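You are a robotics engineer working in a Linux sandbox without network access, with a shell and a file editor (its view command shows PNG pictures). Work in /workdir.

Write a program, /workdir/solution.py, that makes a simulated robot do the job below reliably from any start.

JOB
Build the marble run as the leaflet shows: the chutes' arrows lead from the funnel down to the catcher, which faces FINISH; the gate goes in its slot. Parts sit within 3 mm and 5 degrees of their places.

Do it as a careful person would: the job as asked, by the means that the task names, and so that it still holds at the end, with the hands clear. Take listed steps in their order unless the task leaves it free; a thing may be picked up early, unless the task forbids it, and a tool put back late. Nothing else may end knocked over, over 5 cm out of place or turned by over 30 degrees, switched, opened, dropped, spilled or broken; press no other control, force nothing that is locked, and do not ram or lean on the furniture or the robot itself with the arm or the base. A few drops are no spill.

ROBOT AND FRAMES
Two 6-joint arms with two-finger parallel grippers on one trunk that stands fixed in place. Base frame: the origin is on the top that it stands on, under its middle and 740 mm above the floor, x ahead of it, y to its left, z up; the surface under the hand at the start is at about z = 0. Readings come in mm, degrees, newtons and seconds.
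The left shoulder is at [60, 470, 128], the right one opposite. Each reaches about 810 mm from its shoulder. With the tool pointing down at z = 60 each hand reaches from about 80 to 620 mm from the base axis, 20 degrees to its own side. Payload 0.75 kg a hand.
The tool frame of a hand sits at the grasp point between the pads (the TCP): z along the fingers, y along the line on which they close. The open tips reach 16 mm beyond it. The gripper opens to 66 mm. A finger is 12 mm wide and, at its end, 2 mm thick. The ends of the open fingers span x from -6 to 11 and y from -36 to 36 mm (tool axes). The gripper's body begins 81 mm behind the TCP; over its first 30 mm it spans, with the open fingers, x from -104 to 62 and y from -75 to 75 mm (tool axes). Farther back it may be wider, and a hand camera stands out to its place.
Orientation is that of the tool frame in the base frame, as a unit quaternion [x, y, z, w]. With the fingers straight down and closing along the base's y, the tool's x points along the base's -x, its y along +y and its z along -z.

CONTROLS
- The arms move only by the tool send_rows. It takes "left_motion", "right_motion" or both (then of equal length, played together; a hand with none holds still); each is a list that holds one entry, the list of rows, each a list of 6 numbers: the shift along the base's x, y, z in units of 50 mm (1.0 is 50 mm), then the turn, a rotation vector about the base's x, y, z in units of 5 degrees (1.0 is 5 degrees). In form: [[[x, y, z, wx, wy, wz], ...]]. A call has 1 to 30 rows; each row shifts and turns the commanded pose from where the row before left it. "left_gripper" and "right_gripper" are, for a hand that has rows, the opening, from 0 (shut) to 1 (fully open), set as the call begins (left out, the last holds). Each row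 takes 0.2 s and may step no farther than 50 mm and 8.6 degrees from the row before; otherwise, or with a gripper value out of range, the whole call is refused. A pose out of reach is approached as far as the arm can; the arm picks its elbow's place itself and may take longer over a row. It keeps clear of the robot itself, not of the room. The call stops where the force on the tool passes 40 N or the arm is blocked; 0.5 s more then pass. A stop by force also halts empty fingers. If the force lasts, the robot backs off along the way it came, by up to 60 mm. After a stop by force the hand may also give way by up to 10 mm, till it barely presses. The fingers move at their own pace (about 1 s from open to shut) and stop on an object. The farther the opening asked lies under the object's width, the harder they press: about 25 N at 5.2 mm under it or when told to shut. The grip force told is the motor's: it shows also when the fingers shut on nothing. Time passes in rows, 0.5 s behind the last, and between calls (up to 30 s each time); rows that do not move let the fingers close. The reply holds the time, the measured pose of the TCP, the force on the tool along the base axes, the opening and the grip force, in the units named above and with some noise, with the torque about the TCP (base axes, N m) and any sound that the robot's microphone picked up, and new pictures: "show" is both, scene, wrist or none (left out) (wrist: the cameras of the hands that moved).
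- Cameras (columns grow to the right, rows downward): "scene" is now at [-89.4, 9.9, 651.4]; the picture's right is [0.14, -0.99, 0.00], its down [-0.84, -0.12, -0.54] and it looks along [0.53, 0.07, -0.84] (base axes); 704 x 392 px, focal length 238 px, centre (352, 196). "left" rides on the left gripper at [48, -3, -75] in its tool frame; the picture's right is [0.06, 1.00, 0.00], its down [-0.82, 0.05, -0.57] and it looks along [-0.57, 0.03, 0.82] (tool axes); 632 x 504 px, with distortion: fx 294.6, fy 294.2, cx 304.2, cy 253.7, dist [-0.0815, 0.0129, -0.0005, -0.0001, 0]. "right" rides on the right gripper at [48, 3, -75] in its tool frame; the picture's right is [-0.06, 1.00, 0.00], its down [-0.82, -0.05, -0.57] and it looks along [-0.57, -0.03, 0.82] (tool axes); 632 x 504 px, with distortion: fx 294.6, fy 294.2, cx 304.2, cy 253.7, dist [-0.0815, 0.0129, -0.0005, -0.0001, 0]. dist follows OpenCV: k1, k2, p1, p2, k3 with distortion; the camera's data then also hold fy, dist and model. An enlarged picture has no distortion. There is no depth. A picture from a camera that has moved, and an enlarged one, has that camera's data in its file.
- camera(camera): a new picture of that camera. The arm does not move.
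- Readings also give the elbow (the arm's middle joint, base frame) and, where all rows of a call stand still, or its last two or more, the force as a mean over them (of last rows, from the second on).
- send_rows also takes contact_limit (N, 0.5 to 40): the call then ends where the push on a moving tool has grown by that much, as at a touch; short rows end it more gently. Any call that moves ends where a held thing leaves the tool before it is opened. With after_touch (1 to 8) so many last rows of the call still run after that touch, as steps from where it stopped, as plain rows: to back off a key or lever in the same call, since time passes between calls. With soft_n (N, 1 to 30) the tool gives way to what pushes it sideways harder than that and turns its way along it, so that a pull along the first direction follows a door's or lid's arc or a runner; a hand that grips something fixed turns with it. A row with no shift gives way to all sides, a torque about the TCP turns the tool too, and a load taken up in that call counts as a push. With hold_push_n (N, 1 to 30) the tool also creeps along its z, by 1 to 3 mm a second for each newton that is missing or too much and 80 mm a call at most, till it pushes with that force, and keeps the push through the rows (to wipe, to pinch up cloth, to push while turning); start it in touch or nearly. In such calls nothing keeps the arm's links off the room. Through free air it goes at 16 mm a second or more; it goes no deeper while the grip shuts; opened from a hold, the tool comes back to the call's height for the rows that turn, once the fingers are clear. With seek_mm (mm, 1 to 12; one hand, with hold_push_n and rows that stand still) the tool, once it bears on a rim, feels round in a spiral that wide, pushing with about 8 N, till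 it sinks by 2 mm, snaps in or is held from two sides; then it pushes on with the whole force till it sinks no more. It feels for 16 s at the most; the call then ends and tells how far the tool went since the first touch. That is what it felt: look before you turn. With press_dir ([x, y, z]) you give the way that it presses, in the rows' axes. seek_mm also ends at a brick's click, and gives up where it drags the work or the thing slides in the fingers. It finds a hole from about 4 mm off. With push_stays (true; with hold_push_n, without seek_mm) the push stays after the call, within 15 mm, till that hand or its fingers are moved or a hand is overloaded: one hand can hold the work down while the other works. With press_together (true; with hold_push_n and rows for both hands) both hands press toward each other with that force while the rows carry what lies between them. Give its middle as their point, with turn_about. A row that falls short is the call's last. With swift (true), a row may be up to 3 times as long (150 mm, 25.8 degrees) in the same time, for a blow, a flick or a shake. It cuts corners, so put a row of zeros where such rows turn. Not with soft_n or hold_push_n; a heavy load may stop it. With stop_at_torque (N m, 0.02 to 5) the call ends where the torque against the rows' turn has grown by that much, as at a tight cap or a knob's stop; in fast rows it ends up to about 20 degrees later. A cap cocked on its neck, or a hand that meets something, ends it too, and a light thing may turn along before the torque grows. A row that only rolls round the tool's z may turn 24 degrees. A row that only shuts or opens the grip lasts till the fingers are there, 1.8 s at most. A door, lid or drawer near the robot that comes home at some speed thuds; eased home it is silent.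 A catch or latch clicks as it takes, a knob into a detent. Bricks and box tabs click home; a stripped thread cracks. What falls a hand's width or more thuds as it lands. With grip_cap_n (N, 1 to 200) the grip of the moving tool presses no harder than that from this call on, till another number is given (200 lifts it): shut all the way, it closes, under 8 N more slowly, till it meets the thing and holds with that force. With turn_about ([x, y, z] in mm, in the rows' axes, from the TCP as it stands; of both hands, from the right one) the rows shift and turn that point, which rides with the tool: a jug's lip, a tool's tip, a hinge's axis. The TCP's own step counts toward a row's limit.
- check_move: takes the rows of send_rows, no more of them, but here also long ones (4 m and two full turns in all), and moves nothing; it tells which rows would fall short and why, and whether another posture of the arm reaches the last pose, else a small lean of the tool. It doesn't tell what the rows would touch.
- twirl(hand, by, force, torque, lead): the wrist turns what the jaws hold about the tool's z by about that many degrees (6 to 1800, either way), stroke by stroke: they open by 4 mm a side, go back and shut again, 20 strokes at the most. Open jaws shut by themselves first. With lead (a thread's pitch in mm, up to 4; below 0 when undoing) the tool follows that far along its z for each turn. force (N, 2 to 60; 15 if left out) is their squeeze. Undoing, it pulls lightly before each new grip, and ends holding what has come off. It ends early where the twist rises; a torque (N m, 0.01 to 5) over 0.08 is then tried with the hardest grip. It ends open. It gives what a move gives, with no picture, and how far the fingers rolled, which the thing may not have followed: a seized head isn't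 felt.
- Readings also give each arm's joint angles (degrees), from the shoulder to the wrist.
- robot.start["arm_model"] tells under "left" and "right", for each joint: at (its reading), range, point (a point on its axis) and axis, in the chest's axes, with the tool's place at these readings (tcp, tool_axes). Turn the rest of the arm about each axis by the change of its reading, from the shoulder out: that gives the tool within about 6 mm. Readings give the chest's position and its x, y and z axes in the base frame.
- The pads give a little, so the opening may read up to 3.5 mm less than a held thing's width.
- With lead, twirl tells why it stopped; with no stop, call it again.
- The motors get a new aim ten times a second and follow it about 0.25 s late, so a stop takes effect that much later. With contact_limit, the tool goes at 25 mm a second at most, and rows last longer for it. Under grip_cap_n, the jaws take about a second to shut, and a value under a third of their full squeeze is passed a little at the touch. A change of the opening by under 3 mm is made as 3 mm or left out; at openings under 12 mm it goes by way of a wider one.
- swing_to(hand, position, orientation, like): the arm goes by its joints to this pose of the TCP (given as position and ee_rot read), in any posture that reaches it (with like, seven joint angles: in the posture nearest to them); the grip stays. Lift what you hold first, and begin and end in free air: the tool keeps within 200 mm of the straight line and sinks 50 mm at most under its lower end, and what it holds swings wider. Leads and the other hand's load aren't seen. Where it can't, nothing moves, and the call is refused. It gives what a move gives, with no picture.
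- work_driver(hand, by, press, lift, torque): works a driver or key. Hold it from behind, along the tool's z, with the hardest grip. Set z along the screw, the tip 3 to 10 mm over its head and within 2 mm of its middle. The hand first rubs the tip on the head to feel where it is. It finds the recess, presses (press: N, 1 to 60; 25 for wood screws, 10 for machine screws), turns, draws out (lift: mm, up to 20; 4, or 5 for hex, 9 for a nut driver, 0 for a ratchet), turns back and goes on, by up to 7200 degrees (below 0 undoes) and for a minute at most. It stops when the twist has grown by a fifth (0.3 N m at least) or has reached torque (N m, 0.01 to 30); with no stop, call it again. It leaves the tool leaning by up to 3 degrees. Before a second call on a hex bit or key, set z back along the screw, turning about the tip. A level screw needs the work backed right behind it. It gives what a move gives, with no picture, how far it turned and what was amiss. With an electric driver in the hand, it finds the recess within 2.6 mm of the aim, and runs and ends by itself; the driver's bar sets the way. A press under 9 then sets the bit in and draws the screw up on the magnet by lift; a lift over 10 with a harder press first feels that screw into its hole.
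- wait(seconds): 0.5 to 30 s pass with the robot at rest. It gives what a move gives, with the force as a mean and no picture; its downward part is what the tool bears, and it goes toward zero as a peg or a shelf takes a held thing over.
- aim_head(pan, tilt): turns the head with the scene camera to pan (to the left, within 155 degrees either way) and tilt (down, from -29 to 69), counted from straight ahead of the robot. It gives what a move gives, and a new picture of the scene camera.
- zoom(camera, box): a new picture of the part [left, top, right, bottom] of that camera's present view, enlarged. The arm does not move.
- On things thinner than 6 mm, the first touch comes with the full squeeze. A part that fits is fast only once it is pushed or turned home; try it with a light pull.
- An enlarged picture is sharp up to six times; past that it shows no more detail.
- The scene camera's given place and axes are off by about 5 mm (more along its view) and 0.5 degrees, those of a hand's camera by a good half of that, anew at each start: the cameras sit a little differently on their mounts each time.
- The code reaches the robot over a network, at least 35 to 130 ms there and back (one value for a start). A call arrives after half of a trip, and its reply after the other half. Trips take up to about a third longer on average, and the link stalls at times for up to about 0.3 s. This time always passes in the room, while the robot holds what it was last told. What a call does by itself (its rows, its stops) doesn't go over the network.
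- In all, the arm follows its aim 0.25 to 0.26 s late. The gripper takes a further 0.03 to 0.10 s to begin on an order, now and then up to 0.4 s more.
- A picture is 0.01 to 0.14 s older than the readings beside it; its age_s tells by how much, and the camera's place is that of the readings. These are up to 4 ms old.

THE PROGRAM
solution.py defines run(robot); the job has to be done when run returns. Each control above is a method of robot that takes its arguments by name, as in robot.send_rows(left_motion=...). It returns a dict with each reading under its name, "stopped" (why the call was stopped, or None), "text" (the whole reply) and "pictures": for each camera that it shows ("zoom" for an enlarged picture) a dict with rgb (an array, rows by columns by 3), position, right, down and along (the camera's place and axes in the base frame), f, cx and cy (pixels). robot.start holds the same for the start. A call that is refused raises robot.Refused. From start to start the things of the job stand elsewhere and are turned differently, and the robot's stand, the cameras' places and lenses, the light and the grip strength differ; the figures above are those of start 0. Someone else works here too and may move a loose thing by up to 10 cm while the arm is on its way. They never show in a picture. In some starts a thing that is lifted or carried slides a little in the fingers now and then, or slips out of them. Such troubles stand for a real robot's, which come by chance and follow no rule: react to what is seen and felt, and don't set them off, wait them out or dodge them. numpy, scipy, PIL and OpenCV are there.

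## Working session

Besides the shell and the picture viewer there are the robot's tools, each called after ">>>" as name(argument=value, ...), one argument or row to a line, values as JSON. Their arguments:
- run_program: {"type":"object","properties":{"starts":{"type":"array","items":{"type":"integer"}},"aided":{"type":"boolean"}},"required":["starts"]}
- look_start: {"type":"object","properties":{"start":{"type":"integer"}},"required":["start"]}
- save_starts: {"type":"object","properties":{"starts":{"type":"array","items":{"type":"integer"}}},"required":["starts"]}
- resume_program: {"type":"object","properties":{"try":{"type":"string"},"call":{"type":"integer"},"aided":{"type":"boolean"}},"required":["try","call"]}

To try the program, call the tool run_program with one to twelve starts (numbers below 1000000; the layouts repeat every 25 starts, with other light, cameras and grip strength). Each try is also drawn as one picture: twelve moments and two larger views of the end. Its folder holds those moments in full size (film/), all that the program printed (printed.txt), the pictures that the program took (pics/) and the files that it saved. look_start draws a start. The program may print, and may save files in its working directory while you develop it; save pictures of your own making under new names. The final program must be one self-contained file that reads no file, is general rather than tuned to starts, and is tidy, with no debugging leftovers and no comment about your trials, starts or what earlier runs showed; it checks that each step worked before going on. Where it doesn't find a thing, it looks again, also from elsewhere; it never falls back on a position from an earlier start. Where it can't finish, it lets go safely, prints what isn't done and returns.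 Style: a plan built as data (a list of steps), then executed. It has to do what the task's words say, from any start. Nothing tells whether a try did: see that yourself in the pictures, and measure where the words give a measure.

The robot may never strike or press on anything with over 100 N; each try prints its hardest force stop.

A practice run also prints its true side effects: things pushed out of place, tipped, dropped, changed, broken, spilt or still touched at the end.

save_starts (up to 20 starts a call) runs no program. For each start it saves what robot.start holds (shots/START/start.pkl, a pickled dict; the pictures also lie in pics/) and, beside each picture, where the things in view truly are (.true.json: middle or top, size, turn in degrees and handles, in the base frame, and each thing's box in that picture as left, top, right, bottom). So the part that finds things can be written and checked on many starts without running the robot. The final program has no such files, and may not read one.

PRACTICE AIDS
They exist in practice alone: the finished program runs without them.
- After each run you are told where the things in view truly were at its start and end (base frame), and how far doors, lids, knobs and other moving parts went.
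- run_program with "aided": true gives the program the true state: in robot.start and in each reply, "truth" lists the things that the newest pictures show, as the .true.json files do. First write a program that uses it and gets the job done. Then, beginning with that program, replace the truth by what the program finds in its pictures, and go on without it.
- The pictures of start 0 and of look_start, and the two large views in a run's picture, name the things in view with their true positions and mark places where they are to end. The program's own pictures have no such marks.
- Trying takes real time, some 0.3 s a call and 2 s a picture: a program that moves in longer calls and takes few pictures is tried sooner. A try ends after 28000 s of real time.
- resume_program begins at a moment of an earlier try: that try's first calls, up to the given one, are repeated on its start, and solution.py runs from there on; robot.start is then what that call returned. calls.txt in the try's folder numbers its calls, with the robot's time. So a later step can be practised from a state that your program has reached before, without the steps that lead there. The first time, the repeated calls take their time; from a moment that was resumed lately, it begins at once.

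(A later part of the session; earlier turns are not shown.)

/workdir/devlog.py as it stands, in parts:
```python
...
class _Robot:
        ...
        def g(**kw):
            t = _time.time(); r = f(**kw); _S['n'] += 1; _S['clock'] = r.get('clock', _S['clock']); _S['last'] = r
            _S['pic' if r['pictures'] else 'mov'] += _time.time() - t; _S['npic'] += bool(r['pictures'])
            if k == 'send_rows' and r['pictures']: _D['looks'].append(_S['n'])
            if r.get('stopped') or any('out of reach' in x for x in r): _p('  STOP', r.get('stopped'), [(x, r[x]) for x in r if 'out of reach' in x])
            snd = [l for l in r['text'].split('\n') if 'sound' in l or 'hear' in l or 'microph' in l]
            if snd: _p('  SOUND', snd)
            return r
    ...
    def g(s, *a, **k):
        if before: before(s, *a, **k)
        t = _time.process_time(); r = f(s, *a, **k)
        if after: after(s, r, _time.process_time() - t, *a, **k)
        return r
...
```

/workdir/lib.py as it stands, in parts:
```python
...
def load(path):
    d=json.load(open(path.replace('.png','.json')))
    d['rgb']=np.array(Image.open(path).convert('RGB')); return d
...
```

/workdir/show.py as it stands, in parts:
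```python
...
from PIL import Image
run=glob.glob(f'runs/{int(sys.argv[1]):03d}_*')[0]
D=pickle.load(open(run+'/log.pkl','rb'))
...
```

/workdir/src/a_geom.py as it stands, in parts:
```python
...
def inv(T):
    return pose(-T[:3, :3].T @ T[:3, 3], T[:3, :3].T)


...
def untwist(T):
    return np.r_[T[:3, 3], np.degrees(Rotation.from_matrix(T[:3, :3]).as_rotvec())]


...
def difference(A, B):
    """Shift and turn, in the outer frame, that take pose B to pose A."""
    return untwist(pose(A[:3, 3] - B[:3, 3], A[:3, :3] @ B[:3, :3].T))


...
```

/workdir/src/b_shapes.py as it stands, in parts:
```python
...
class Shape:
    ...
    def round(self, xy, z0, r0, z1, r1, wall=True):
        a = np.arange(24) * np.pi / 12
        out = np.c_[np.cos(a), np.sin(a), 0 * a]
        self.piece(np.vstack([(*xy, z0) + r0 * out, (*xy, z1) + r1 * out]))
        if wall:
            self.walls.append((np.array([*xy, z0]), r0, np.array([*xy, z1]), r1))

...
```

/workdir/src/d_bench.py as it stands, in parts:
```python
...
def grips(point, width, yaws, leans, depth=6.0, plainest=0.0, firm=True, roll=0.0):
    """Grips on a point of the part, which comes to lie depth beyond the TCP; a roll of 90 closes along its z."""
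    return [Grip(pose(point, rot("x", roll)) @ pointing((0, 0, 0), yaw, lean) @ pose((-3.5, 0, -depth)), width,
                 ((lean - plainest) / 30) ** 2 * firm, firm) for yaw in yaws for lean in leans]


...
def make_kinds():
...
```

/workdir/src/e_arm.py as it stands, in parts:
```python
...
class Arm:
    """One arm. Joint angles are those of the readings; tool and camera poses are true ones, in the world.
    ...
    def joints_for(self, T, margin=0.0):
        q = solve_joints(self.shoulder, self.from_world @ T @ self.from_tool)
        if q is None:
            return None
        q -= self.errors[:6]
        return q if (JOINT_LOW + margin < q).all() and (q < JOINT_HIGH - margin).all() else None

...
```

```bash
cd /workdir; for r in runs/014* runs/015*; do echo $r; grep -v "  fit " $r/log.txt | cut -c1-200 | grep -v "pressed\|taken gap"; done
```

```text
runs/014_start50
[ 22   18s] survey 18s board [343.5  31.6  -0.2] leaflet [511.8  -6.3   1. ] wall 749 done 0 missing {} | funnel(227,483,16) catcher(284,315,19) column(259,218,19) column(362,-365,20) column(462,-131,
[ 31   78s] calibrated left 7 [ 0.8 -0.1  0.2 -3.3 -2.1  1.5  0.4 -3.2  1.6 -0.4 -0.  -0.   4.5  6.1  0.8 -0.1 -0.1] lens [-0.  -3.1  1. ]
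[ 42  126s] calibrated right 7 [-0.1 -0.5  0.6  0.2  0.2  2.7 -1.8  1.4  3.   0.  -0.2 -0.1 10.8  1.3  1.7  0.   0.3] lens [-2.1  1.   2.8]
[ 42  126s] MOVE catcher(284,315,19) -> A0 left cost 1.0 (0.1,0.9) lean 0,0 plan 0s
[ 49  151s]    lined up [-0.  -0.2 12.1  0.  -0.3 -0. ] hold [ 0.6 -0.  -0.  -0.1  0.1  0.2] place-belief [-0.4  0.  -0.6]
[ 51  155s]    home [ 0.3 -0.2  0.2 -0.2 -0.3  0. ]
[ 53  158s]    seated [ 0.2 -0.2 -0.4 -0.   0.  -0.1] 0.93
[ 53  158s] MOVE column(362,-365,20) -> B0 right cost 0.8 (0.0,0.8) lean 0,0 plan 1s
[ 62  184s]    lined up [ 0.8 -0.5 12.9 -0.   0.2  0.3] hold [ 0.2 -0.1 -1.8  0.  -0.1  0. ] place-belief [-0.1 -0.1  0.1]
[ 64  187s]    home [ 0.5 -0.2 -0.9  0.  -0.2  0.2]
[ 66  191s]    seated [ 0.1 -0.2 -0.3  0.2  0.2  0. ] 0.95
[ 66  191s] MOVE column(259,218,19) -> C0 left cost 0.9 (0.0,0.8) lean 10,10 plan 0s
[ 75  218s]    lined up [-0.8 -0.2 13.6 -0.1  0.3 -0.1] hold [-0.4  0.  -0.1  0.   0.8 -0. ] place-belief [-0.1  0.2 -0.6]
[ 80  226s]   NOT HOME [ 1.7  0.3 22.2  0.1 -3.9  0.4]
[ 82  230s]    lined up [ 1.3  0.1 14.1 -0.1 -0.1 -0. ] hold [ 0.9  0.  -1.7  0.1 -1.7 -0. ] place-belief [ 0.   0.4 -0. ]
[ 84  234s]    home [ 0.2 -0.1 -0.1 -0.1  0.6 -0.2]
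[ 86  237s]    seated [ 0.3 -0.1 -0.4 -0.1 -0.2 -0. ] 0.93
[ 86  237s] MOVE blue(520,298,19) -> CA1 left cost 0.6 (0.1,0.1) lean 20,20 plan 0s
[ 95  262s]    lined up [-0.6 -0.5 11.9  0.2 -0.1  0.1] hold [-0.3 -0.  -1.3 -0.2 -0.8 -0.1] place-belief [ 0.5 -0.  -0.7]
[ 97  266s]    home [-0.6 -0.2  0.3  0.1  0.2  0.1]
[ 99  269s]    seated [-0.2 -0.1  0.3  0.1 -0.1  0.1] 0.89
[ 99  269s] MOVE column(462,-131,19) -> B1 right cost 1.6 (0.0,1.6) lean 0,0 plan 1s
[110  297s]    lined up [ 0.3  1.  12.2 -0.  -0.1  0.2] hold [ 0.3 -0.1 -0.8  0.  -0.1  0. ] place-belief [-0.1  0.1  0.5]
[112  300s]    home [ 0.4  0.3 -0.2  0.3 -0.1  0.4]
[114  304s]    seated [ 0.   0.3 -0.3  0.1  0.2  0. ] 0.92
[114  304s] MOVE red(379,-232,18) -> BC2 right cost 0.6 (0.4,0.0) lean 10,10 plan 0s
[123  332s]    lined up [-0.2 -0.4  8.9 -0.5  0.1 -0.1] hold [ 0.5  0.1 -1.5  0.2  0.1 -0.2] place-belief [ 0.5  0.2 -0. ]
[125  336s]    home [-0.   0.1 -0.2  0.1 -0.3  0. ]
[127  340s]    seated [-0.2 -0.3  0.5 -0.2  0.2 -0.2] 0.85
[127  340s] MOVE column(64,189,20) -> A2 left cost 1.5 (0.0,1.4) lean 10,10 plan 0s
[134  365s]    lined up [0.3 0.  7.8 0.2 0.6 0.1] hold [-1.3  0.  -0.8  0.   0.   0. ] place-belief [ 0.7  0.2 -0.4]
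[136  369s]    home [-0.8  0.1  0.2 -0.2  0.2  0.2]
[138  372s]    seated [-0.2  0.1  0.4 -0.1 -0.  -0. ] 0.97
[138  372s] MOVE purple(601,428,19) -> AB3 left cost 0.2 (0.1,0.0) lean 0,0 plan 0s
[148  403s]    lined up [ 0.3 -0.3 11.7 -0.1 -0.1 -0.1] hold [-0.1 -0.  -0.3 -0.1 -0.1 -0.1] place-belief [ 0.5  0.8 -0.6]
[150  406s]    home [-0.5  0.2  0.3  0.2  0.1  0. ]
[152  410s]    seated [-0.3  0.2  0.5 -0.1  0.2  0. ] 0.87
[152  410s] MOVE column(73,-94,20) -> C3 left cost 2.1 (0.2,1.5) lean 20,20 plan 0s
[160  433s]    lined up [ 0.8  0.2 13.7 -0.3 -0.   0.1] hold [ 0.5  0.1 -0.1  0.2  0.6 -0.1] place-belief [-0.1  0.7 -1.3]
[162  437s]    home [ 0.5 -0.1  0.2 -0.   0.2 -0.1]
[164  440s]    seated [-0.  -0.1  0.3 -0.   0.9  0. ] 0.92
[164  440s] MOVE green(542,-358,18) -> STAGE [165.7 -23. ] t0 right cost 7.3 (0.0,0.2) lean 1,0 plan 0s
[166  450s]     LOW sight green chute 0.65 n 438 
[172  471s]     LOW sight green chute 0.51 n 273 
[172  471s]   TROUBLE the green chute sits askew in the fingers
[199  500s] survey 5s board [343.5  31.6  -0.2] leaflet [511.8  -6.3   1. ] wall 749 done 9 missing {} | funnel(226,483,16) gate(479,-369,6 t90) green(236,-339,19)
[199  500s] MOVE green(236,-339,19) -> STAGE [147.7  78.8] t0 right cost 7.4 (0.2,0.0) lean 0,0 plan 1s
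[210  540s] MOVE green(148,79,20) -> CA4 left cost 0.2 (0.0,0.0) lean 10,10 plan 0s
[214  556s]     LOW sight green chute 0.65 n 385 
[219  570s]    lined up [ 0.   0.3 11.8 -0.2 -0.  -0. ] hold [-0.2  0.1 -0.7  0.4 -0.6  0. ] place-belief [ 0.3  1.  -0.6]
[221  574s]    home [ 0.1  0.3 -0.1 -0.  -0.1  0. ]
[223  578s]    seated [ 0.3 -0.2  0.3  0.  -0.  -0.2] 0.88
[223  578s] MOVE gate(479,-369,6 t90) -> STAGE [ 212.1 -217.5] t90 right cost 8.5 (0.1,0.0) lean 0,0 plan 0s
[236  610s] MOVE gate(207,-200,7 t90) -> CA4 left cost 1.4 (0.0,1.2) lean 40,50 plan 0s
[246  643s]    lined up [ 0.1 -0.1 15.7  0.1 -1.1 -0.1] hold [ 0.6 -0.2 -2.3 -0.1 -1.7 -0. ] place-belief [ 0.6  0.1 -0.1]
[248  647s]    home [-1.2  0.4  0.   0.3  4.1 -0. ]
[250  651s]     LOW sight gate 0.38 n 90 
[250  651s]   TROUBLE the gate has not stayed in its place
[271  668s] survey 5s board [343.5  31.6  -0.2] leaflet [511.8  -6.3   1. ] wall 749 done 10 missing {'gate': 1} | funnel(226,481,16)
[272  681s]   hand search gate 0s gate(377,66,180)
[272  681s] MOVE gate(377,66,180) -> CA4 left cost 6.0 (4.3,1.5) lean 53,50 plan 0s
[283  708s]    lined up [-0.5 -0.  16.2  0.1  0.1  0.1] hold [ 1.9 -0.2 -0.4 -0.2  0.   0. ] place-belief [-0.5 -0.4 -0.6]
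[285  711s]    home [-0.1 -1.  -0.1 -0.6 -0.2 -0.6]
[287  715s]    seated [-0.5  0.3  0.7 -0.8 -0.6 -0.2] 0.86
[287  715s] MOVE funnel(226,481,16) -> C5 left cost 1.4 (0.0,0.4) lean 30,30 plan 0s
[295  739s]    lined up [ 0.6 -0.2 13.6 -0.4  0.3  0.1] hold [0.5 0.  2.2 0.  1.4 0. ] place-belief [-0.4 -1.  -0.5]
[297  742s]    home [-0.4 -0.6  0.  -0.5  0.3 -0.3]
[299  746s]    seated [-0.1  0.  -0.4  0.1 -0.1 -0. ] 0.92
[320  762s] survey 3s board [343.5  31.6  -0.2] leaflet [511.8  -6.3   1. ] wall 749 done 12 missing {} | 
[320  762s] end; real 881 cpu 80 picture calls 199 411 other calls 393
runs/014_start51
[ 21   13s] survey 22s board [ 284.4 -176.7   -0.3] leaflet [ 493.  -190.7   -0.4] wall 687 done 0 missing {} | funnel(258,181,15) catcher(169,8,19) column(165,-381,20) column(474,-572,20) column(399,
[ 30   72s] calibrated left 7 [-0.2 -0.1 -0.2 -1.4 -0.2 -1.8 -2.7 -0.9  2.7 -0.2  0.   0.   3.7 -4.1  0.8 -0.3  0.2] lens [-2.4 -1.4  2.6]
[ 40  118s] calibrated right 7 [ -1.5  -0.1   0.3   4.5   0.1   2.7   2.1  -0.6   3.6  -0.1  -0.    0.    0.5 -10.5   1.3   0.1  -0.2] lens [ 1.9 -0.3  2.9]
[ 40  118s] MOVE catcher(169,8,19) -> A0 right cost 0.9 (0.0,0.9) lean 0,0 plan 0s
[ 49  142s]   SLID [ 0.1  0.3  0.1  1.   0.1 -6.3] gap 36.8
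[ 50  145s]    lined up [-0.6 -0.1 11.   0.2  0.2 -1.2] hold [-1.3 -0.5 -0.6 -0.7  1.7  7.4] place-belief [-0.4 -0.1 -0.7]
[ 52  148s]   SLID [-0.2 -0.2  0.  -0.3  0.6  7.3] gap 36.8
[ 52  148s]    home [-0.   0.5  1.  -0.2  0.6  7.2]
[ 54  152s]    seated [ 0.2  0.4  0.4  0.4 -0.1 -3.9] 0.91
[ 54  152s] MOVE column(165,-381,20) -> B0 right cost 0.9 (0.0,0.8) lean 10,10 plan 1s
[ 62  172s]    lined up [-0.6 -0.2 12.   0.2  0.1 -0.2] hold [-0.6  0.  -1.4 -0.   0.3 -0. ] place-belief [-0.2 -0.2 -0. ]
[ 64  175s]    home [-0.5 -0.1  0.2  0.4  0.1 -0. ]
[ 66  179s]    seated [-0.6 -0.3  0.2  0.2  0.1 -0. ] 0.98
[ 66  179s] MOVE column(474,-572,20) -> C0 right cost 0.8 (0.0,0.8) lean 0,0 plan 0s
[ 74  199s]    lined up [-0.7 -0.1 11.8  0.   0.   0.2] hold [-0.3 -0.  -0.4 -0.1  0.1  0. ] place-belief [-0.2  0.2  0.6]
[ 76  202s]    home [ 0.1  0.2 -0.   0.1  0.1  0.1]
[ 78  206s]    seated [ 0.1  0.1 -0.4 -0.   0.4 -0. ] 0.96
[ 78  206s] MOVE blue(361,166,18) -> CA1 left cost 3.0 (0.4,1.6) lean 30,30 plan 0s
[ 87  239s]    lined up [ 0.4 -0.2  9.4 -0.5 -0.4  0.3] hold [-0.1  0.   3.4 -0.  -1.4 -0. ] place-belief [0.1 0.1 0.8]
[ 89  243s]    home [ 0.2  0.4 -0.4  0.2  0.5 -0.2]
[ 91  246s]    seated [ 0.1  0.3 -0.3  0.2  0.1 -0.2] 0.88
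[ 91  246s] MOVE column(399,-551,20) -> B1 right cost 1.5 (0.0,1.4) lean 10,10 plan 0s
[102  275s]    lined up [ 0.4 -0.2 12.4 -0.1 -0.4 -0.2] hold [-1.1  0.5  0.7  0.8  0.6  0.1] place-belief [-0.2 -0.2  0.2]
[104  278s]    home [-0.2 -0.2  0.3  0.5  0.5 -0.4]
[106  282s]    seated [-0.1 -0.3  0.1  0.3 -0.  -0. ] 0.99
[106  282s] MOVE red(306,-440,20) -> BC2 right cost 0.1 (0.1,0.0) lean 0,0 plan 0s
[111  297s]   SLID [ 1.5  0.  -5.4 -0.  -2.9 -0.1] gap 20.9
[115  303s]    lined up [-0.7  0.8 12.7  0.1  0.2  0. ] hold [ 1.4  0.   4.6  0.2 -3.   0.1] place-belief [-0.3  0.4 -0.1]
[117  307s]    home [ 0.4  0.2 -0.5  0.5 -0.4 -0.1]
[119  310s]    seated [ 0.3 -0.3 -0.2  0.1 -0.  -0.1] 0.88
[119  310s] MOVE column(441,-92,20) -> A2 right cost 1.6 (0.0,1.6) lean 0,0 plan 1s
[128  330s]   TROUBLE the column has slid too far in the fingers
[155  358s] survey 13s board [ 284.4 -176.7   -0.3] leaflet [ 493.  -190.7   -0.4] wall 687 done 6 missing {} | funnel(257,182,17) column(49,-283,20) column(105,-207,20) gate(229,-444,6 t90) purple(37
[155  358s] MOVE column(49,-283,20) -> A2 right cost 1.5 (0.0,1.4) lean 10,10 plan 0s
[161  392s]    lined up [-0.4 -0.6 13.5  0.2 -0.1 -0.3] hold [ 0.3 -0.   0.4 -0.  -0.1 -0. ] place-belief [-0.5  0.4 -0.1]
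[163  396s]    home [ 0.5  0.1 -0.1 -0.3  0.1  0.4]
[165  399s]    seated [-0.  -0.4  0.1  0.3 -0.1 -0. ] 0.96
[165  399s] MOVE purple(379,4,20) -> AB3 right cost 0.4 (0.3,0.0) lean 10,10 plan 0s
[171  422s]   SLID [ 1.4  0.  -7.6  0.1 -4.4 -0.1] gap 20.9
[177  432s]    lined up [ 1.2  0.3 12.2  0.1  0.  -0. ] hold [-0.9  0.   8.1 -0.1  4.6  0.1] place-belief [ 0.4  0.7 -0.1]
[179  436s]    home [ 0.3 -0.4 -0.2  0.3 -0.1 -0.4]
[181  439s]    seated [ 0.1  0.3 -0.3  0.1  0.1 -0.2] 0.95
[181  439s] MOVE column(105,-207,20) -> C3 right cost 1.5 (0.0,1.4) lean 10,10 plan 0s
[188  460s]    lined up [-0.2 -0.4 13.1  0.  -0.  -0. ] hold [-1.1 -0.1 -1.4 -0.2  0.  -0. ] place-belief [ 0.   1.  -1.1]
[190  464s]    home [-0.9  0.1  0.2  0.  -0.   0. ]
[192  467s]    seated [-0.8  0.2  0.4  0.1 -0.3 -0. ] 0.92
[192  467s] MOVE green(385,-401,19) -> CA4 right cost 0.2 (0.1,0.2) lean 0,0 plan 0s
[200  490s]    lined up [-0.4  0.7 11.7 -0.1  0.1  0. ] hold [-0.9  0.1 -0.5  0.1  0.4 -0.1] place-belief [ 1.   0.3 -0.1]
[202  493s]    home [-0.4  0.1  0.2 -0.2 -0.1 -0.1]
[204  496s]    seated [-0.3 -0.5  0.1 -0.  -0.2 -0.2] 0.91
[204  496s] MOVE gate(229,-444,6 t90) -> STAGE [235.8  16.3] t90 right cost 8.8 (0.0,0.2) lean 0,0 plan 1s
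[216  529s] MOVE gate(223,25,8 t90) -> CA4 right cost 1.6 (0.5,1.1) lean 35,55 plan 0s
[223  549s]     LOW sight gate 0.49 n 99 
[223  549s]   TROUBLE the gate sits askew in the fingers
[250  577s] survey 6s board [ 284.4 -176.7   -0.3] leaflet [ 493.  -190.7   -0.4] wall 687 done 10 missing {} | funnel(256,181,16) gate(96,195,7 t90)
[250  577s] MOVE gate(96,195,7 t90) -> CA4 right cost 1.4 (0.1,1.3) lean 35,55 plan 0s
[253  596s]     LOW sight gate 0.44 n 118 
[253  596s]   TROUBLE the gate is not where it was
[273  608s] survey 7s board [ 284.4 -176.7   -0.3] leaflet [ 493.  -190.7   -0.4] wall 687 done 10 missing {'gate': 1} | funnel(256,181,17)
[275  624s]   hand search gate 1s 
[278  643s]   hand search gate 0s gate(98,195,6 t90)
[278  643s] MOVE gate(98,195,6 t90) -> CA4 right cost 6.3 (4.9,1.3) lean 35,55 plan 0s
[283  661s]     LOW sight gate 0.42 n 103 
[283  661s]   TROUBLE the gate is not where it was
[304  676s] survey 7s board [ 284.4 -176.7   -0.3] leaflet [ 493.  -190.7   -0.4] wall 687 done 10 missing {'gate': 1} | funnel(257,181,16)
[306  692s]   hand search gate 1s 
[309  709s]   hand search gate 0s gate(98,195,6 t90)
[309  709s] MOVE gate(98,195,6 t90) -> STAGE [112.   83.5] t90 left cost 9.0 (0.3,0.0) lean 0,0 plan 1s
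[319  731s] MOVE gate(127,77,6 t90) -> CA4 right cost 1.7 (0.4,1.3) lean 35,55 plan 0s
[330  764s]    lined up [ 0.5  0.3 15.1  0.2  0.1  0.3] hold [ 0.8 -0.  -1.2 -0.1  2.3 -0.1] place-belief [ 1.3  0.1 -0.1]
[332  767s]    home [-0.5  0.1 -0.4 -0.2  0.4  0.2]
[334  771s]    seated [ 0.6  0.6  0.7  0.5  0.5 -0. ] 0.89
[334  771s] MOVE funnel(257,181,16) -> C5 right cost 1.8 (0.0,0.0) lean 40,40 plan 0s
[343  795s]    lined up [-0.8  0.9 11.3  0.3  0.2  0.2] hold [-0.4  0.  -1.8 -0.2 -0.   0.2] place-belief [ 1.5  1.7 -0.6]
[345  798s]    home [ 0.1 -0.2  0.3  0.2  0.3 -0.1]
[347  802s]    seated [-0.5 -0.7  1.2  0.2 -0.   0. ] 0.85
[367  813s] survey 5s board [ 284.4 -176.7   -0.3] leaflet [ 493.  -190.7   -0.4] wall 687 done 12 missing {} | 
[367  813s] end; real 859 cpu 114 picture calls 242 422 other calls 327
runs/015*grep: runs/015*/log.txt: No such file or directory
```

```bash
cd /workdir; cp -r src bak/src_1; ls -ld --time-style=full-iso runs/014*/solution.py runs/014*/log.pkl; sed -i "s|run=glob.glob(f'runs/{int(sys.argv\[1\]):03d}_\*')\[0\]|run=sorted(glob.glob(f'runs/*_start{sys.argv[1]}'))[-1]|" show.py; grep -E "^\[ 4[1-9]|^\[ 5[0-4]" runs/014_start51/log.txt | cut -c1-130 | grep -v "fit sight"; Z=130 python3 show.py 51 43 47 49 50 52 54
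```

```text
-rw-r--r-- 1 agent agent 1109241 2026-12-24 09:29:38.898283338 +0000 runs/014_start50/log.pkl
-rw-r--r-- 1 agent agent   86151 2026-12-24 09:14:56.977130960 +0000 runs/014_start50/solution.py
-rw-r--r-- 1 agent agent 1173133 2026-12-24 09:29:17.762282565 +0000 runs/014_start51/log.pkl
-rw-r--r-- 1 agent agent   86151 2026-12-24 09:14:57.778956702 +0000 runs/014_start51/solution.py
[ 42  126s]       fit teal 0.93 207 [ 0.4  1.4  0.9  0.1 -0.5  0.3]
[ 43  129s]       fit teal 0.92 189 [-0.3  0.2  0.1 -0.1 -0.1  0.1]
[ 45  132s]    taken gap 36.8 hold [ 0.7  0.  -0.4  0.   0.3 -0. ]
[ 46  136s]       fit teal 0.74 167 [ 1.1 -1.1  0.   1.1  0.6 -0.1]
[ 46  136s]       fit teal 0.76 170 [ 1.1 -1.1 -0.   1.1  0.6 -1.7]
[ 46  136s]       fit teal 0.76 169 [ 1.1 -1.1  7.9  1.1  0.6 -1.7]
[ 46  136s]       fit teal 0.74 167 [ 1.  -1.2 11.9  1.   0.7 -0.2]
[ 46  136s]       fit None 0.96 164 [-0.5 -0.2 -0.9  0.2  0.1 -0. ]
[ 47  139s]       fit teal 0.78 167 [-0.1  0.1 -0.   0.4 -0.1 -0.1]
[ 47  139s]       fit teal 0.80 170 [-0.1  0.2 -0.   0.2  0.1 -1.9]
[ 47  139s]       fit None 0.94 109 [-0.4 -0.2 -0.8  0.1  0.1 -0.1]
[ 48  140s]       fit teal 0.76 167 [ 0.2 -0.1  0.1 -0.6 -0.8 -0.1]
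[ 48  140s]       fit teal 0.78 175 [ 0.1  0.2  0.3  0.1 -0.3 -5.1]
[ 48  140s]       fit teal 0.78 174 [ 0.2  0.2  8.2  0.5 -0.7 -7.1]
[ 48  140s]       fit teal 0.68 173 [-0.3 -0.5  8.2  0.6  5.  -4.8]
[ 48  140s]       fit None 0.94 102 [-0.1  0.  -1.   0.2  0.  -0.1]
[ 49  142s]       fit teal 0.75 167 [-0.1  0.1 -0.   0.9  0.5 -0.2]
[ 49  142s]       fit teal 0.76 170 [-0.1  0.2  0.   0.9  0.4 -1.8]
[ 49  142s]       fit teal 0.78 175 [ 0.1  0.3  8.1  1.1  0.1 -6.4]
[ 49  142s]       fit teal 0.77 171 [-0.   0.1 11.9  0.9  0.5 -2. ]
[ 49  142s]   SLID [ 0.1  0.3  0.1  1.   0.1 -6.3] gap 36.8
[ 49  142s]       fit None 0.99 96 [-0.5 -0.2 -0.9  0.2 -0.  -0.1]
[ 50  145s]       fit teal 0.77 167 [ 0.1  0.1 -0.1  0.5 -0.2 -0.1]
[ 50  145s]       fit teal 0.80 174 [-0.   0.   0.   0.   0.1 -0.9]
[ 50  145s]       fit teal 0.81 174 [ 0.1  0.1  8.   0.6 -0.5 -7.2]
[ 50  145s]       fit teal 0.80 176 [-0.   0.  12.   0.   0.1 -1.1]
[ 50  145s]       fit None 0.97 95 [-0.6 -0.1 -1.   0.2  0.1 -0.1]
[ 50  145s]    lined up [-0.6 -0.1 11.   0.2  0.2 -1.2] hold [-1.3 -0.5 -0.6 -0.7  1.7  7.4] place-belief [-0.4 -0.1 -0.7]
[ 51  147s]    pressed [ 0.5 -0.2  6.1] F [-1.2 -3.4 11.4]
[ 52  148s]       fit teal 0.79 167 [ 0.   0.   0.   0.3  0.  -0. ]
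[ 52  148s]       fit teal 0.79 176 [-0.1 -0.1  0.1 -0.2  0.3 -0.2]
[ 52  148s]       fit teal 0.79 174 [ 0.1  0.   8.1  0.3 -0.4 -6.7]
[ 52  148s]       fit teal 0.80 179 [-0.2 -0.1 12.1 -0.3  0.6 -3.9]
[ 52  148s]   SLID [-0.2 -0.2  0.  -0.3  0.6  7.3] gap 36.8
[ 52  148s]       fit None 0.95 78 [-0.3 -0.2 -0.6  0.   0.1 -0.1]
[ 52  148s]    home [-0.   0.5  1.  -0.2  0.6  7.2]
[ 54  152s]       fit None 0.98 143 [-0.4 -0.1 -0.9  0.2  0.1 -0.1]
[ 54  152s]       fit teal 0.91 227 [ 0.2  0.4  0.4  0.4 -0.1 -3.9]
[ 54  152s]    seated [ 0.2  0.4  0.4  0.4 -0.1 -3.9] 0.91
[ 54  152s] MOVE column(165,-381,20) -> B0 right cost 0.9 (0.0,0.8) lean 10,10 plan 1s
```

View /workdir/pics/m1.png

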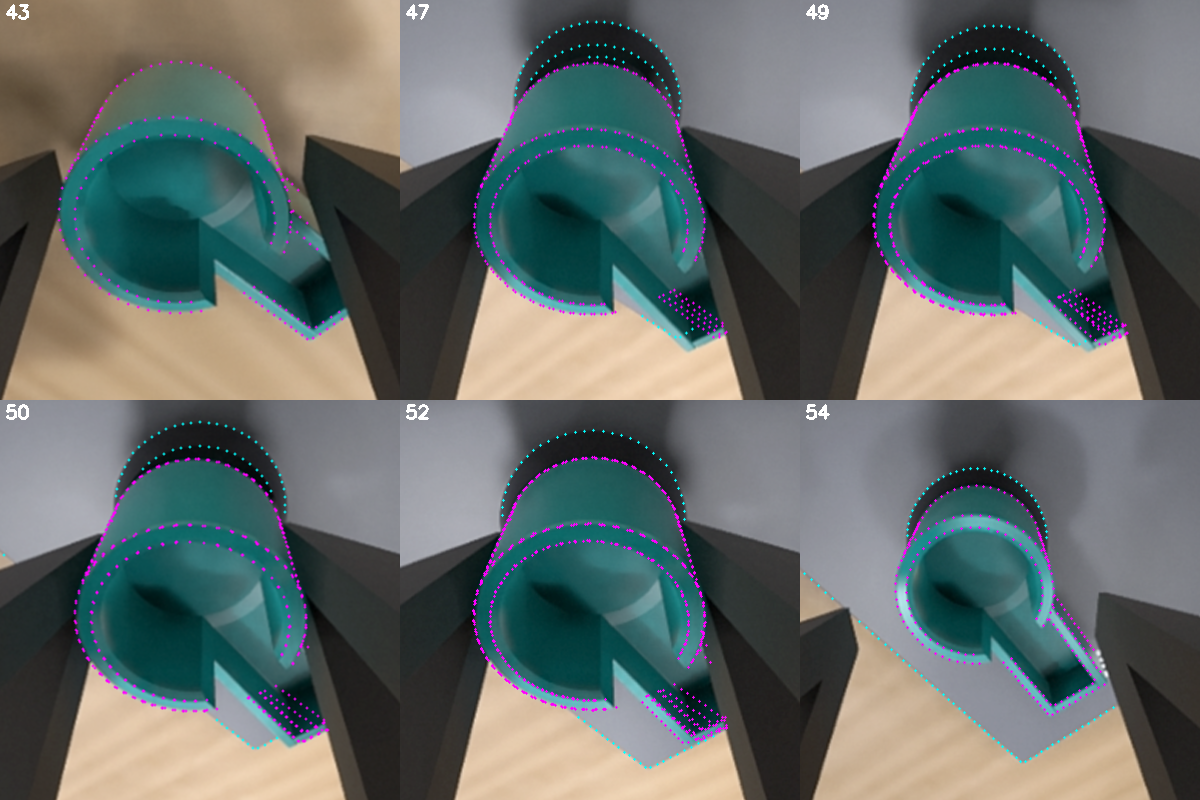

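```bash
cd /workdir; grep -E "^\[(166|172|214|248|250) " runs/014_start50/log.txt | cut -c1-130 | grep -v "fit sight"; grep -E "^\[(12[5-8]|22[0-3]|25[1-3]|28[0-3]) " runs/014_start51/log.txt | cut -c1-130 | grep -v "fit sight"; Z=250 python3 show.py 50 166 172 214; mv pics/m1.png pics/a.png;  Z=70 python3 show.py 50 246 248 250; mv pics/m1.png pics/b.png; Z=70 python3 show.py 51 223 253 283;  python3 -c "
from PIL import Image;import numpy as np
Image.fromarray(np.vstack([np.array(Image.open(f'/workdir/pics/{x}.png')) for x in ('a','b','m1')])).save('/workdir/pics/m1.png')"
```

```text
[166  450s]       fit green 0.89 439 [-0.6 -0.5  1.4 -0.  -0.2 -0.5]
[166  450s]       fit green 0.66 438 [ 0.5  0.2  1.1  0.2  0.3 -0.8]
[166  450s]       fit green 0.67 437 [ 0.4  0.2  1.2  0.3  0.5 -0.9]
[166  450s]     LOW sight green chute 0.65 n 438 
[172  471s]       fit green 0.85 275 [-1.4  1.8  0.4  0.7  0.1 -1.1]
[172  471s]       fit green 0.89 273 [-1.6  1.8  0.5  0.7  0.4 -1. ]
[172  471s]       fit green 0.61 261 [ 0.3 12.1  1.1  9.   0.3 -1.5]
[172  471s]       fit green 0.62 242 [-1.2 11.1  8.1  9.3  2.2 -0.9]
[172  471s]     LOW sight green chute 0.51 n 273 
[172  471s]   TROUBLE the green chute sits askew in the fingers
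[214  556s]       fit green 0.83 384 [ 0.5 -0.1  0.4 -0.   0.3 -0.1]
[214  556s]       fit green 0.65 385 [-0.2  0.1 -0.   0.1 -0.6 -0.1]
[214  556s]       fit green 0.66 385 [ 0.3  0.2 -0.7  0.1 -1.  -0.1]
[214  556s]     LOW sight green chute 0.65 n 385 
[248  647s]       fit yellow 0.76 94 [-0.1 -0.2 -0.2  0.1  0.  -0.1]
[248  647s]       fit yellow 0.80 94 [-0.3 -0.3 -0.5 -0.6  0.2 -0.5]
[248  647s]       fit yellow 0.88 88 [-2.2 -0.1  6.8  0.1  2.7 -0.3]
[248  647s]       fit None 0.88 660 [ 1.4 -0.6  0.1  0.4  0.2 -0.2]
[248  647s]    home [-1.2  0.4  0.   0.3  4.1 -0. ]
[250  651s]       fit None 0.89 883 [ 0.5 -0.1 -0.1  0.3  0.2 -0.1]
[250  651s]       fit yellow 0.97 90 [ 0.1 -0.1  0.6  0.1  0.4  0. ]
[250  651s]       fit yellow 0.97 90 [ 0.1 -0.2  1.5  0.1  1.1 -0. ]
[250  651s]     LOW sight gate 0.38 n 90 
[250  651s]   TROUBLE the gate has not stayed in its place
[127  326s]    taken gap 36.8 hold [-3.7  0.  -5.7  0.  -1.2  0. ]
[128  330s]       fit white 0.88 164 [-0.9 -0.   0.3  0.   0.2  0. ]
[128  330s]       fit None 0.89 866 [-0.7  0.6 -0.5 -0.   0.  -0. ]
[128  330s]   TROUBLE the column has slid too far in the fingers
[221  538s]    taken gap 19.9 hold [-0.6  0.  -0.1  0.   0.1  0. ]
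[223  549s]       fit yellow 0.82 99 [ 0.2  0.2 -0.9 -0.2  1.1  0.1]
[223  549s]       fit yellow 0.86 102 [ 1.   0.3 -2.5  0.  -3.1  0.7]
[223  549s]       fit yellow 0.87 117 [ 0.9  0.5  4.6  1.2 -3.7 -0.6]
[223  549s]       fit yellow 0.87 119 [ 1.   0.5  8.7  1.3 -3.7 -0.8]
[223  549s]     LOW sight gate 0.49 n 99 
[223  549s]   TROUBLE the gate sits askew in the fingers
[252  593s]       fit yellow 0.86 126 [ 0.3 -0.4 -1.3 -0.3  0.2 -0.1]
[253  596s]       fit yellow 0.94 118 [-0.   0.4  1.   0.3  0.  -0.2]
[253  596s]     LOW sight gate 0.44 n 118 
[253  596s]   TROUBLE the gate is not where it was
[282  658s]       fit yellow 0.88 127 [ 1.3  2.3 -1.4 -1.3  0.2 -0. ]
[283  661s]       fit yellow 0.96 103 [-0.2  0.   0.8  0.1  0.1  0. ]
[283  661s]     LOW sight gate 0.42 n 103 
[283  661s]   TROUBLE the gate is not where it was
```

View /workdir/pics/m1.png

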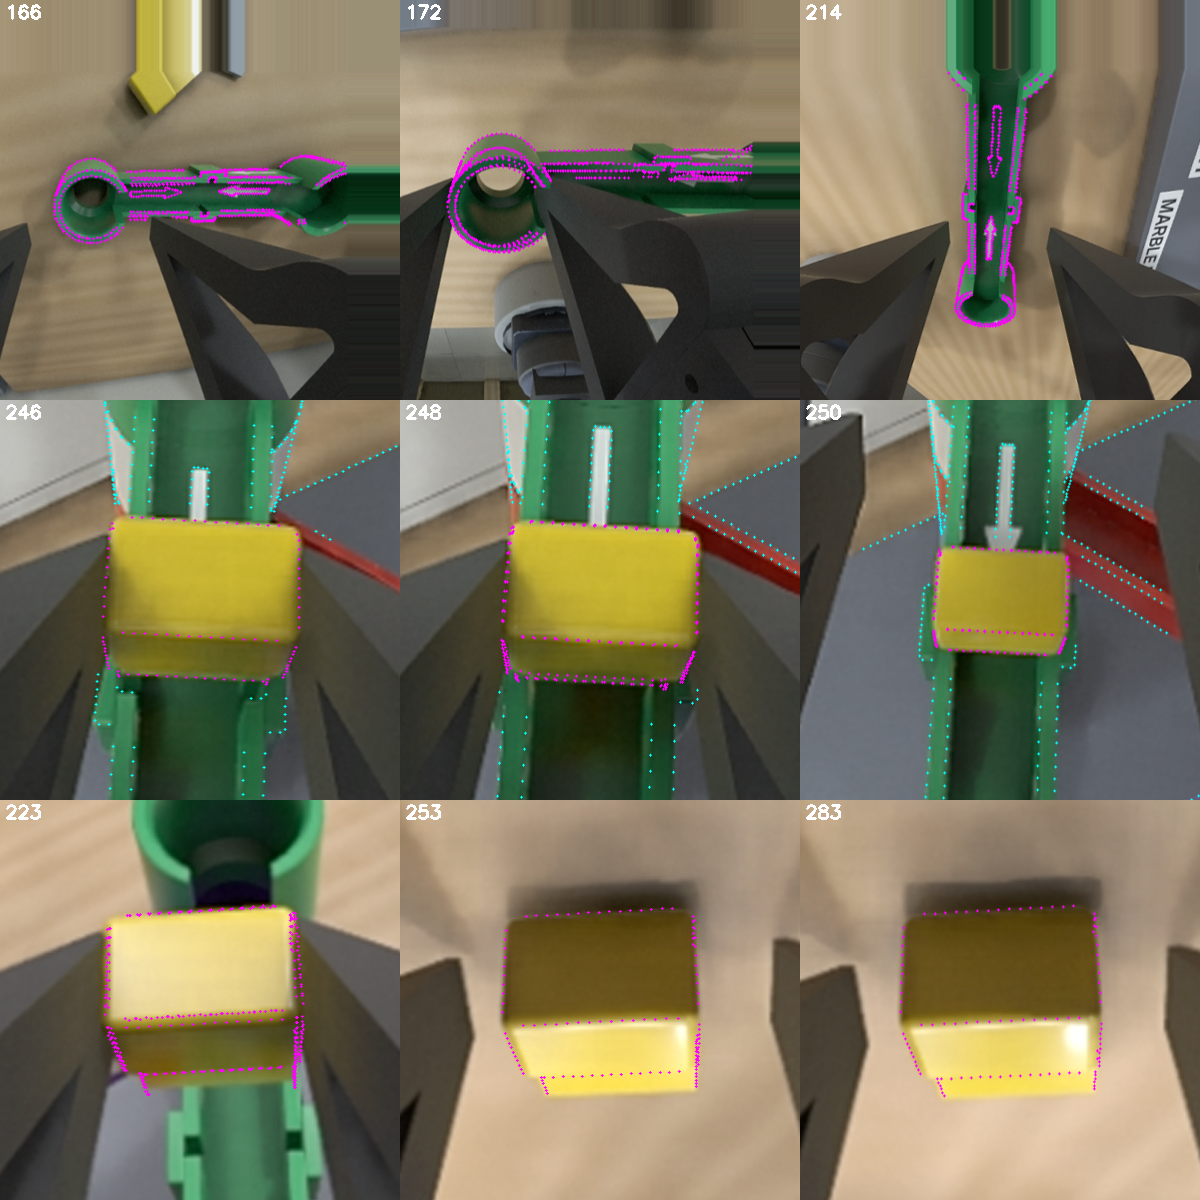

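```bash
cd /workdir; grep -E "^\[(119|12[0-8]) " runs/014_start51/log.txt | cut -c1-130 | grep -v "fit sight"; python3 - <<'E'
from lib import *
for s,rng in ((51,range(120,129)),(50,range(72,84))):
    D=pickle.load(open(f'runs/014_start{s}/log.pkl','rb'))
    for f in D['fits']:
        if f['n'] in rng and f['colour']: print(f['n'],f['colour'],untwist(f['cam'])[:3],untwist(f['T'])[:3],round(f['match'],2))
    st=[x for x in D['states'] if x['n']<rng[0]][-1]
    for a in st['arms']: print(a['side'],'sag',a['sag'],'fr',a['friction'])
E
grep -E "^\[ (7[5-9]|8[0-4]) " runs/014_start50/log.txt | cut -c1-130 | grep -v "fit "; grep -h pressed runs/014*/log.txt | cut -c12-80 | tr '\n' ' '
```

```text
[119  310s]       fit None 0.88 584 [-0.1  0.7 -0.  -0.1 -0.2 -0.1]
[119  310s]       fit red 0.88 381 [ 0.3 -0.3 -0.2  0.1 -0.  -0.1]
[119  310s]    seated [ 0.3 -0.3 -0.2  0.1 -0.  -0.1] 0.88
[119  310s] MOVE column(441,-92,20) -> A2 right cost 1.6 (0.0,1.6) lean 0,0 plan 1s
[120  315s]       fit white 0.93 164 [ 0.2  0.8 -0.   0.1 -0.2  0.1]
[121  318s]       fit white 0.84 164 [ 0.  -0.1 -0.1  0.1 -0.1 -0. ]
[122  319s]       fit white 0.86 164 [ 0.1 -0.   0.1  0.1 -0.1 -0. ]
[123  320s]       fit white 0.85 164 [ 0.1  0.1  0.   0.  -0.   0. ]
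[124  322s]       fit white 0.87 164 [-0.2  0.   0.3 -0.   0.   0. ]
[127  326s]    taken gap 36.8 hold [-3.7  0.  -5.7  0.  -1.2  0. ]
[128  330s]       fit white 0.88 164 [-0.9 -0.   0.3  0.   0.2  0. ]
[128  330s]       fit None 0.89 866 [-0.7  0.6 -0.5 -0.   0.  -0. ]
[128  330s]   TROUBLE the column has slid too far in the fingers
120 white [ 407.23 -117.58  159.02] [440.8  -91.25  -0.26] 0.93
121 white [ 407.33 -115.96   98.14] [440.93 -91.33  -0.37] 0.84
122 white [ 408.23 -117.73   96.53] [441.02 -91.28  -0.26] 0.86
123 white [ 408.23 -117.73   96.83] [441.   -91.18  -0.25] 0.85
124 white [ 407.12 -117.51   95.43] [440.8  -91.33   0.02] 0.87
128 white [ 230.46 -143.79  235.29] [ 257.74 -107.8   139.45] 0.88
left sag [ 0.14  0.82 -0.16  0.06 -0.36  0.48] fr [0.1  0.96 0.58 0.19 0.25 0.13]
right sag [ 0.19  0.53 -0.31 -0.13  0.08  0.6 ] fr [0.15 1.   0.35 0.14 0.19 0.09]
72 white [394.42  80.36 169.39] [426.24  29.54  76.06] 0.88
73 white [396.85  81.43 130.07] [428.15  32.09  36.06] 0.85
74 white [394.75  82.72 123.5 ] [425.81  32.96  29.36] 0.87
75 white [394.37  82.36 129.53] [425.83  32.13  36.  ] 0.87
77 white [394.27  81.8  120.62] [426.88  30.99  27.8 ] 0.88
79 white [393.87  82.7  117.4 ] [426.71  30.95  26.6 ] 0.87
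80 white [394.06  82.2  135.27] [427.49  30.25  44.86] 0.87
81 white [396.55  76.61 133.45] [426.72  29.19  39.52] 0.88
82 white [397.31  77.59 131.4 ] [427.27  30.64  37.12] 0.86
left sag [-0.11  0.54  0.22 -0.08 -0.37  0.08] fr [0.14 0.83 0.34 0.17 0.17 0.17]
right sag [-0.    0.71 -0.22 -0.12 -0.2  -0.15] fr [0.12 1.05 0.38 0.14 0.23 0.13]
[ 75  218s]    lined up [-0.8 -0.2 13.6 -0.1  0.3 -0.1] hold [-0.4  0.  -0.1  0.   0.8 -0. ] place-belief [-0.1  0.2 -0.6]
[ 76  220s]    pressed [ 0.1 -0.6 10.6] F [ 1.   1.3 14.9]
[ 78  223s]    pressed [ 0.1 -0.4 17. ] F [-3.   3.7 17.3]
[ 80  226s]   NOT HOME [ 1.7  0.3 22.2  0.1 -3.9  0.4]
[ 82  230s]    lined up [ 1.3  0.1 14.1 -0.1 -0.1 -0. ] hold [ 0.9  0.  -1.7  0.1 -1.7 -0. ] place-belief [ 0.   0.4 -0. ]
[ 83  233s]    pressed [-0.5  0.3  4.3] F [ 1.6 -1.2 17.5]
[ 84  234s]    home [ 0.2 -0.1 -0.1 -0.1  0.6 -0.2]
    pressed [ 0.2 -0.1  4.9] F [ 0.4 -1.1 15.6]     pressed [-0.   0.2  4.9] F [ 1.7  3.8 15.8]     pressed [ 0.1 -0.6 10.6] F [ 1.   1.3 14.9]     pressed [ 0.1 -0.4 17. ] F [-3.   3.7 17.3]     pressed [-0.5  0.3  4.3] F [ 1.6 -1.2 17.5]     pressed [ 0.2 -0.1  5.5] F [-2.4  4.3  8. ]     pressed [-0.4  0.5  4.7] F [ 1.7  3.6 16.4]     pressed [-0.1  0.7  4.8] F [ 3.1  6.1 14.9]     pressed [-0.6  0.2  4.8] F [ 1.6 -4.1 17. ]     pressed [-0.2  0.7  5.2] F [ 2.7 -7.9 16. ]     pressed [ 0.8 -1.   5.5] F [ 4.1 -4.4 14.5]     pressed [0.8 0.1 3.3] F [-3.1 -2.  32.5]     pressed [-0.2  0.   4. ] F [ 0.8  8.2 13.6]     pressed [-0.3 -0.6  4.9] F [ 6.8 -9.9  5. ]     pressed [-1.3  0.9  4. ] F [-1.7 -1.2 21.2]     pressed [ 0.1 -1.3  5.6] F [-1.1 -0.2 10.3]     pressed [-0.4 -1.2  4.7] F [ 4.3 -1.2  9.7]     pressed [0.1 0.4 5.2] F [ 8.7 -8.6  4.7]     pressed [ 0.5 -0.2  6.1] F [-1.2 -3.4 11.4]     pressed [-0.3 -0.4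  4.9] F [ 0.1 -0.8 20.9]     pressed [-0.2  0.5  4.5] F [-2.2 -1.5 17.6]     pressed [0.5 0.2 4. ] F [  2.7 -14.9   9.3]     pressed [-0.1 -0.1  4.6] F [-1.2  0.7 23.3]     pressed [-0.3  0.1  5.3] F [ 0.2  2.  19.9]     pressed [0.1 1.3 3.8] F [ 0.9 -6.4 27. ]     pressed [0.8 0.4 4.9] F [ 1.3  2.  16.8]     pressed [ 0.2 -0.4  5. ] F [ 0.7  0.4 19.7]     pressed [-0.9 -0.3  5.9] F [ 4.7  3.6 18.5]     pressed [ 0.  -0.1  5.1] F [ 1.8  1.9 15.4]     pressed [1.5 0.2 5. ] F [-0.9 -4.8  9.3]     pressed [-1.   0.1  4. ] F [1.2 3.9 6.1]     pressed [-0.7 -1.5  3.6] F [-0.3 -0.4 14.6]     pressed [ 0.5 -0.3  4.2] F [-1.1  5.  12.1]     pressed [1.  1.3 5.1] F [1.2 1.1 9.1] 
```

```bash
cd /workdir; python3 - <<'E'
from lib import *
D=pickle.load(open(f'runs/014_start51/log.pkl','rb'))
st=[x for x in D['states'] if x['n']<120][-1]
a=Arm.__new__(Arm);a.__dict__.update(st['arms'][1])
k=make_kinds()['column'];g=k.grips[0]
for f in D['fits']:
    if f['n'] in range(120,125) and f['colour']:
        tool=f['cam']@inv(a.lens);q=a.joints_for(tool);goal=a.joints_for(f['T']@g.T)
        print(f['n'],q,'to go',goal-q,difference(f['T']@g.T,tool))
print(np.sqrt(np.diag(a.doubt)))
# how many looks per pick
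for s in (50,51):
    D=pickle.load(open(f'runs/014_start{s}/log.pkl','rb'))
    for st in D['states']: print(st['n'],[ (x['side'][0],x['sag'][1:3],x['friction'][1:3]) for x in st['arms']]) if st['n'] in (53,119,181,334,114,210) else 0
E
```

```text
120 [47.09 42.54 51.65 -4.63 84.89 -1.36] to go [ 0.07  3.1   5.55  0.04 -7.72 -0.49] [ -0.88   0.2  -58.35  -0.63   0.68   0.57]
121 [47.21 46.24 56.78 -4.4  77.4  -1.91] to go [-0.12 -0.69  0.61 -0.05 -0.43 -0.02] [ 0.85 -0.99  3.51  0.33 -0.4  -0.08]
122 [47.04 46.2  57.18 -4.52 77.08 -2.03] to go [ 0.03 -0.72  0.33  0.11 -0.24  0.07] [-0.06  0.91  5.25  0.54 -0.37 -0.06]
123 [47.04 46.18 57.16 -4.52 77.12 -2.04] to go [ 0.03 -0.7   0.34  0.13 -0.29  0.07] [-0.08  1.    4.96  0.55 -0.37 -0.07]
124 [47.14 46.11 57.56 -4.52 76.79 -1.91] to go [-0.04 -0.7   0.01  0.09  0.04 -0.04] [ 0.81  0.69  6.63  0.53 -0.39 -0.03]
[0.22 0.23 0.34 0.04 0.05 0.06 0.09 0.07 0.08 0.1  0.08 0.07 0.01 0.02 0.02 0.01 0.01 0.01]
53 [('l', array([ 0.78, -0.31]), array([0.85, 0.32])), ('r', array([ 0.99, -0.26]), array([1.04, 0.35]))]
114 [('l', array([0.82, 0.05]), array([1.03, 0.46])), ('r', array([ 0.97, -0.48]), array([1.14, 0.4 ]))]
210 [('l', array([ 1.81, -0.64]), array([1.03, 0.43])), ('r', array([ 0.94, -0.25]), array([1.14, 0.41]))]
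119 [('l', array([ 0.82, -0.16]), array([0.96, 0.58])), ('r', array([ 0.53, -0.31]), array([1.  , 0.35]))]
181 [('l', array([ 0.15, -0.5 ]), array([0.94, 0.58])), ('r', array([ 0.55, -0.22]), array([0.98, 0.36]))]
334 [('l', array([ 1.  , -0.28]), array([0.87, 0.51])), ('r', array([0.68, 0.08]), array([1.06, 0.35]))]
```

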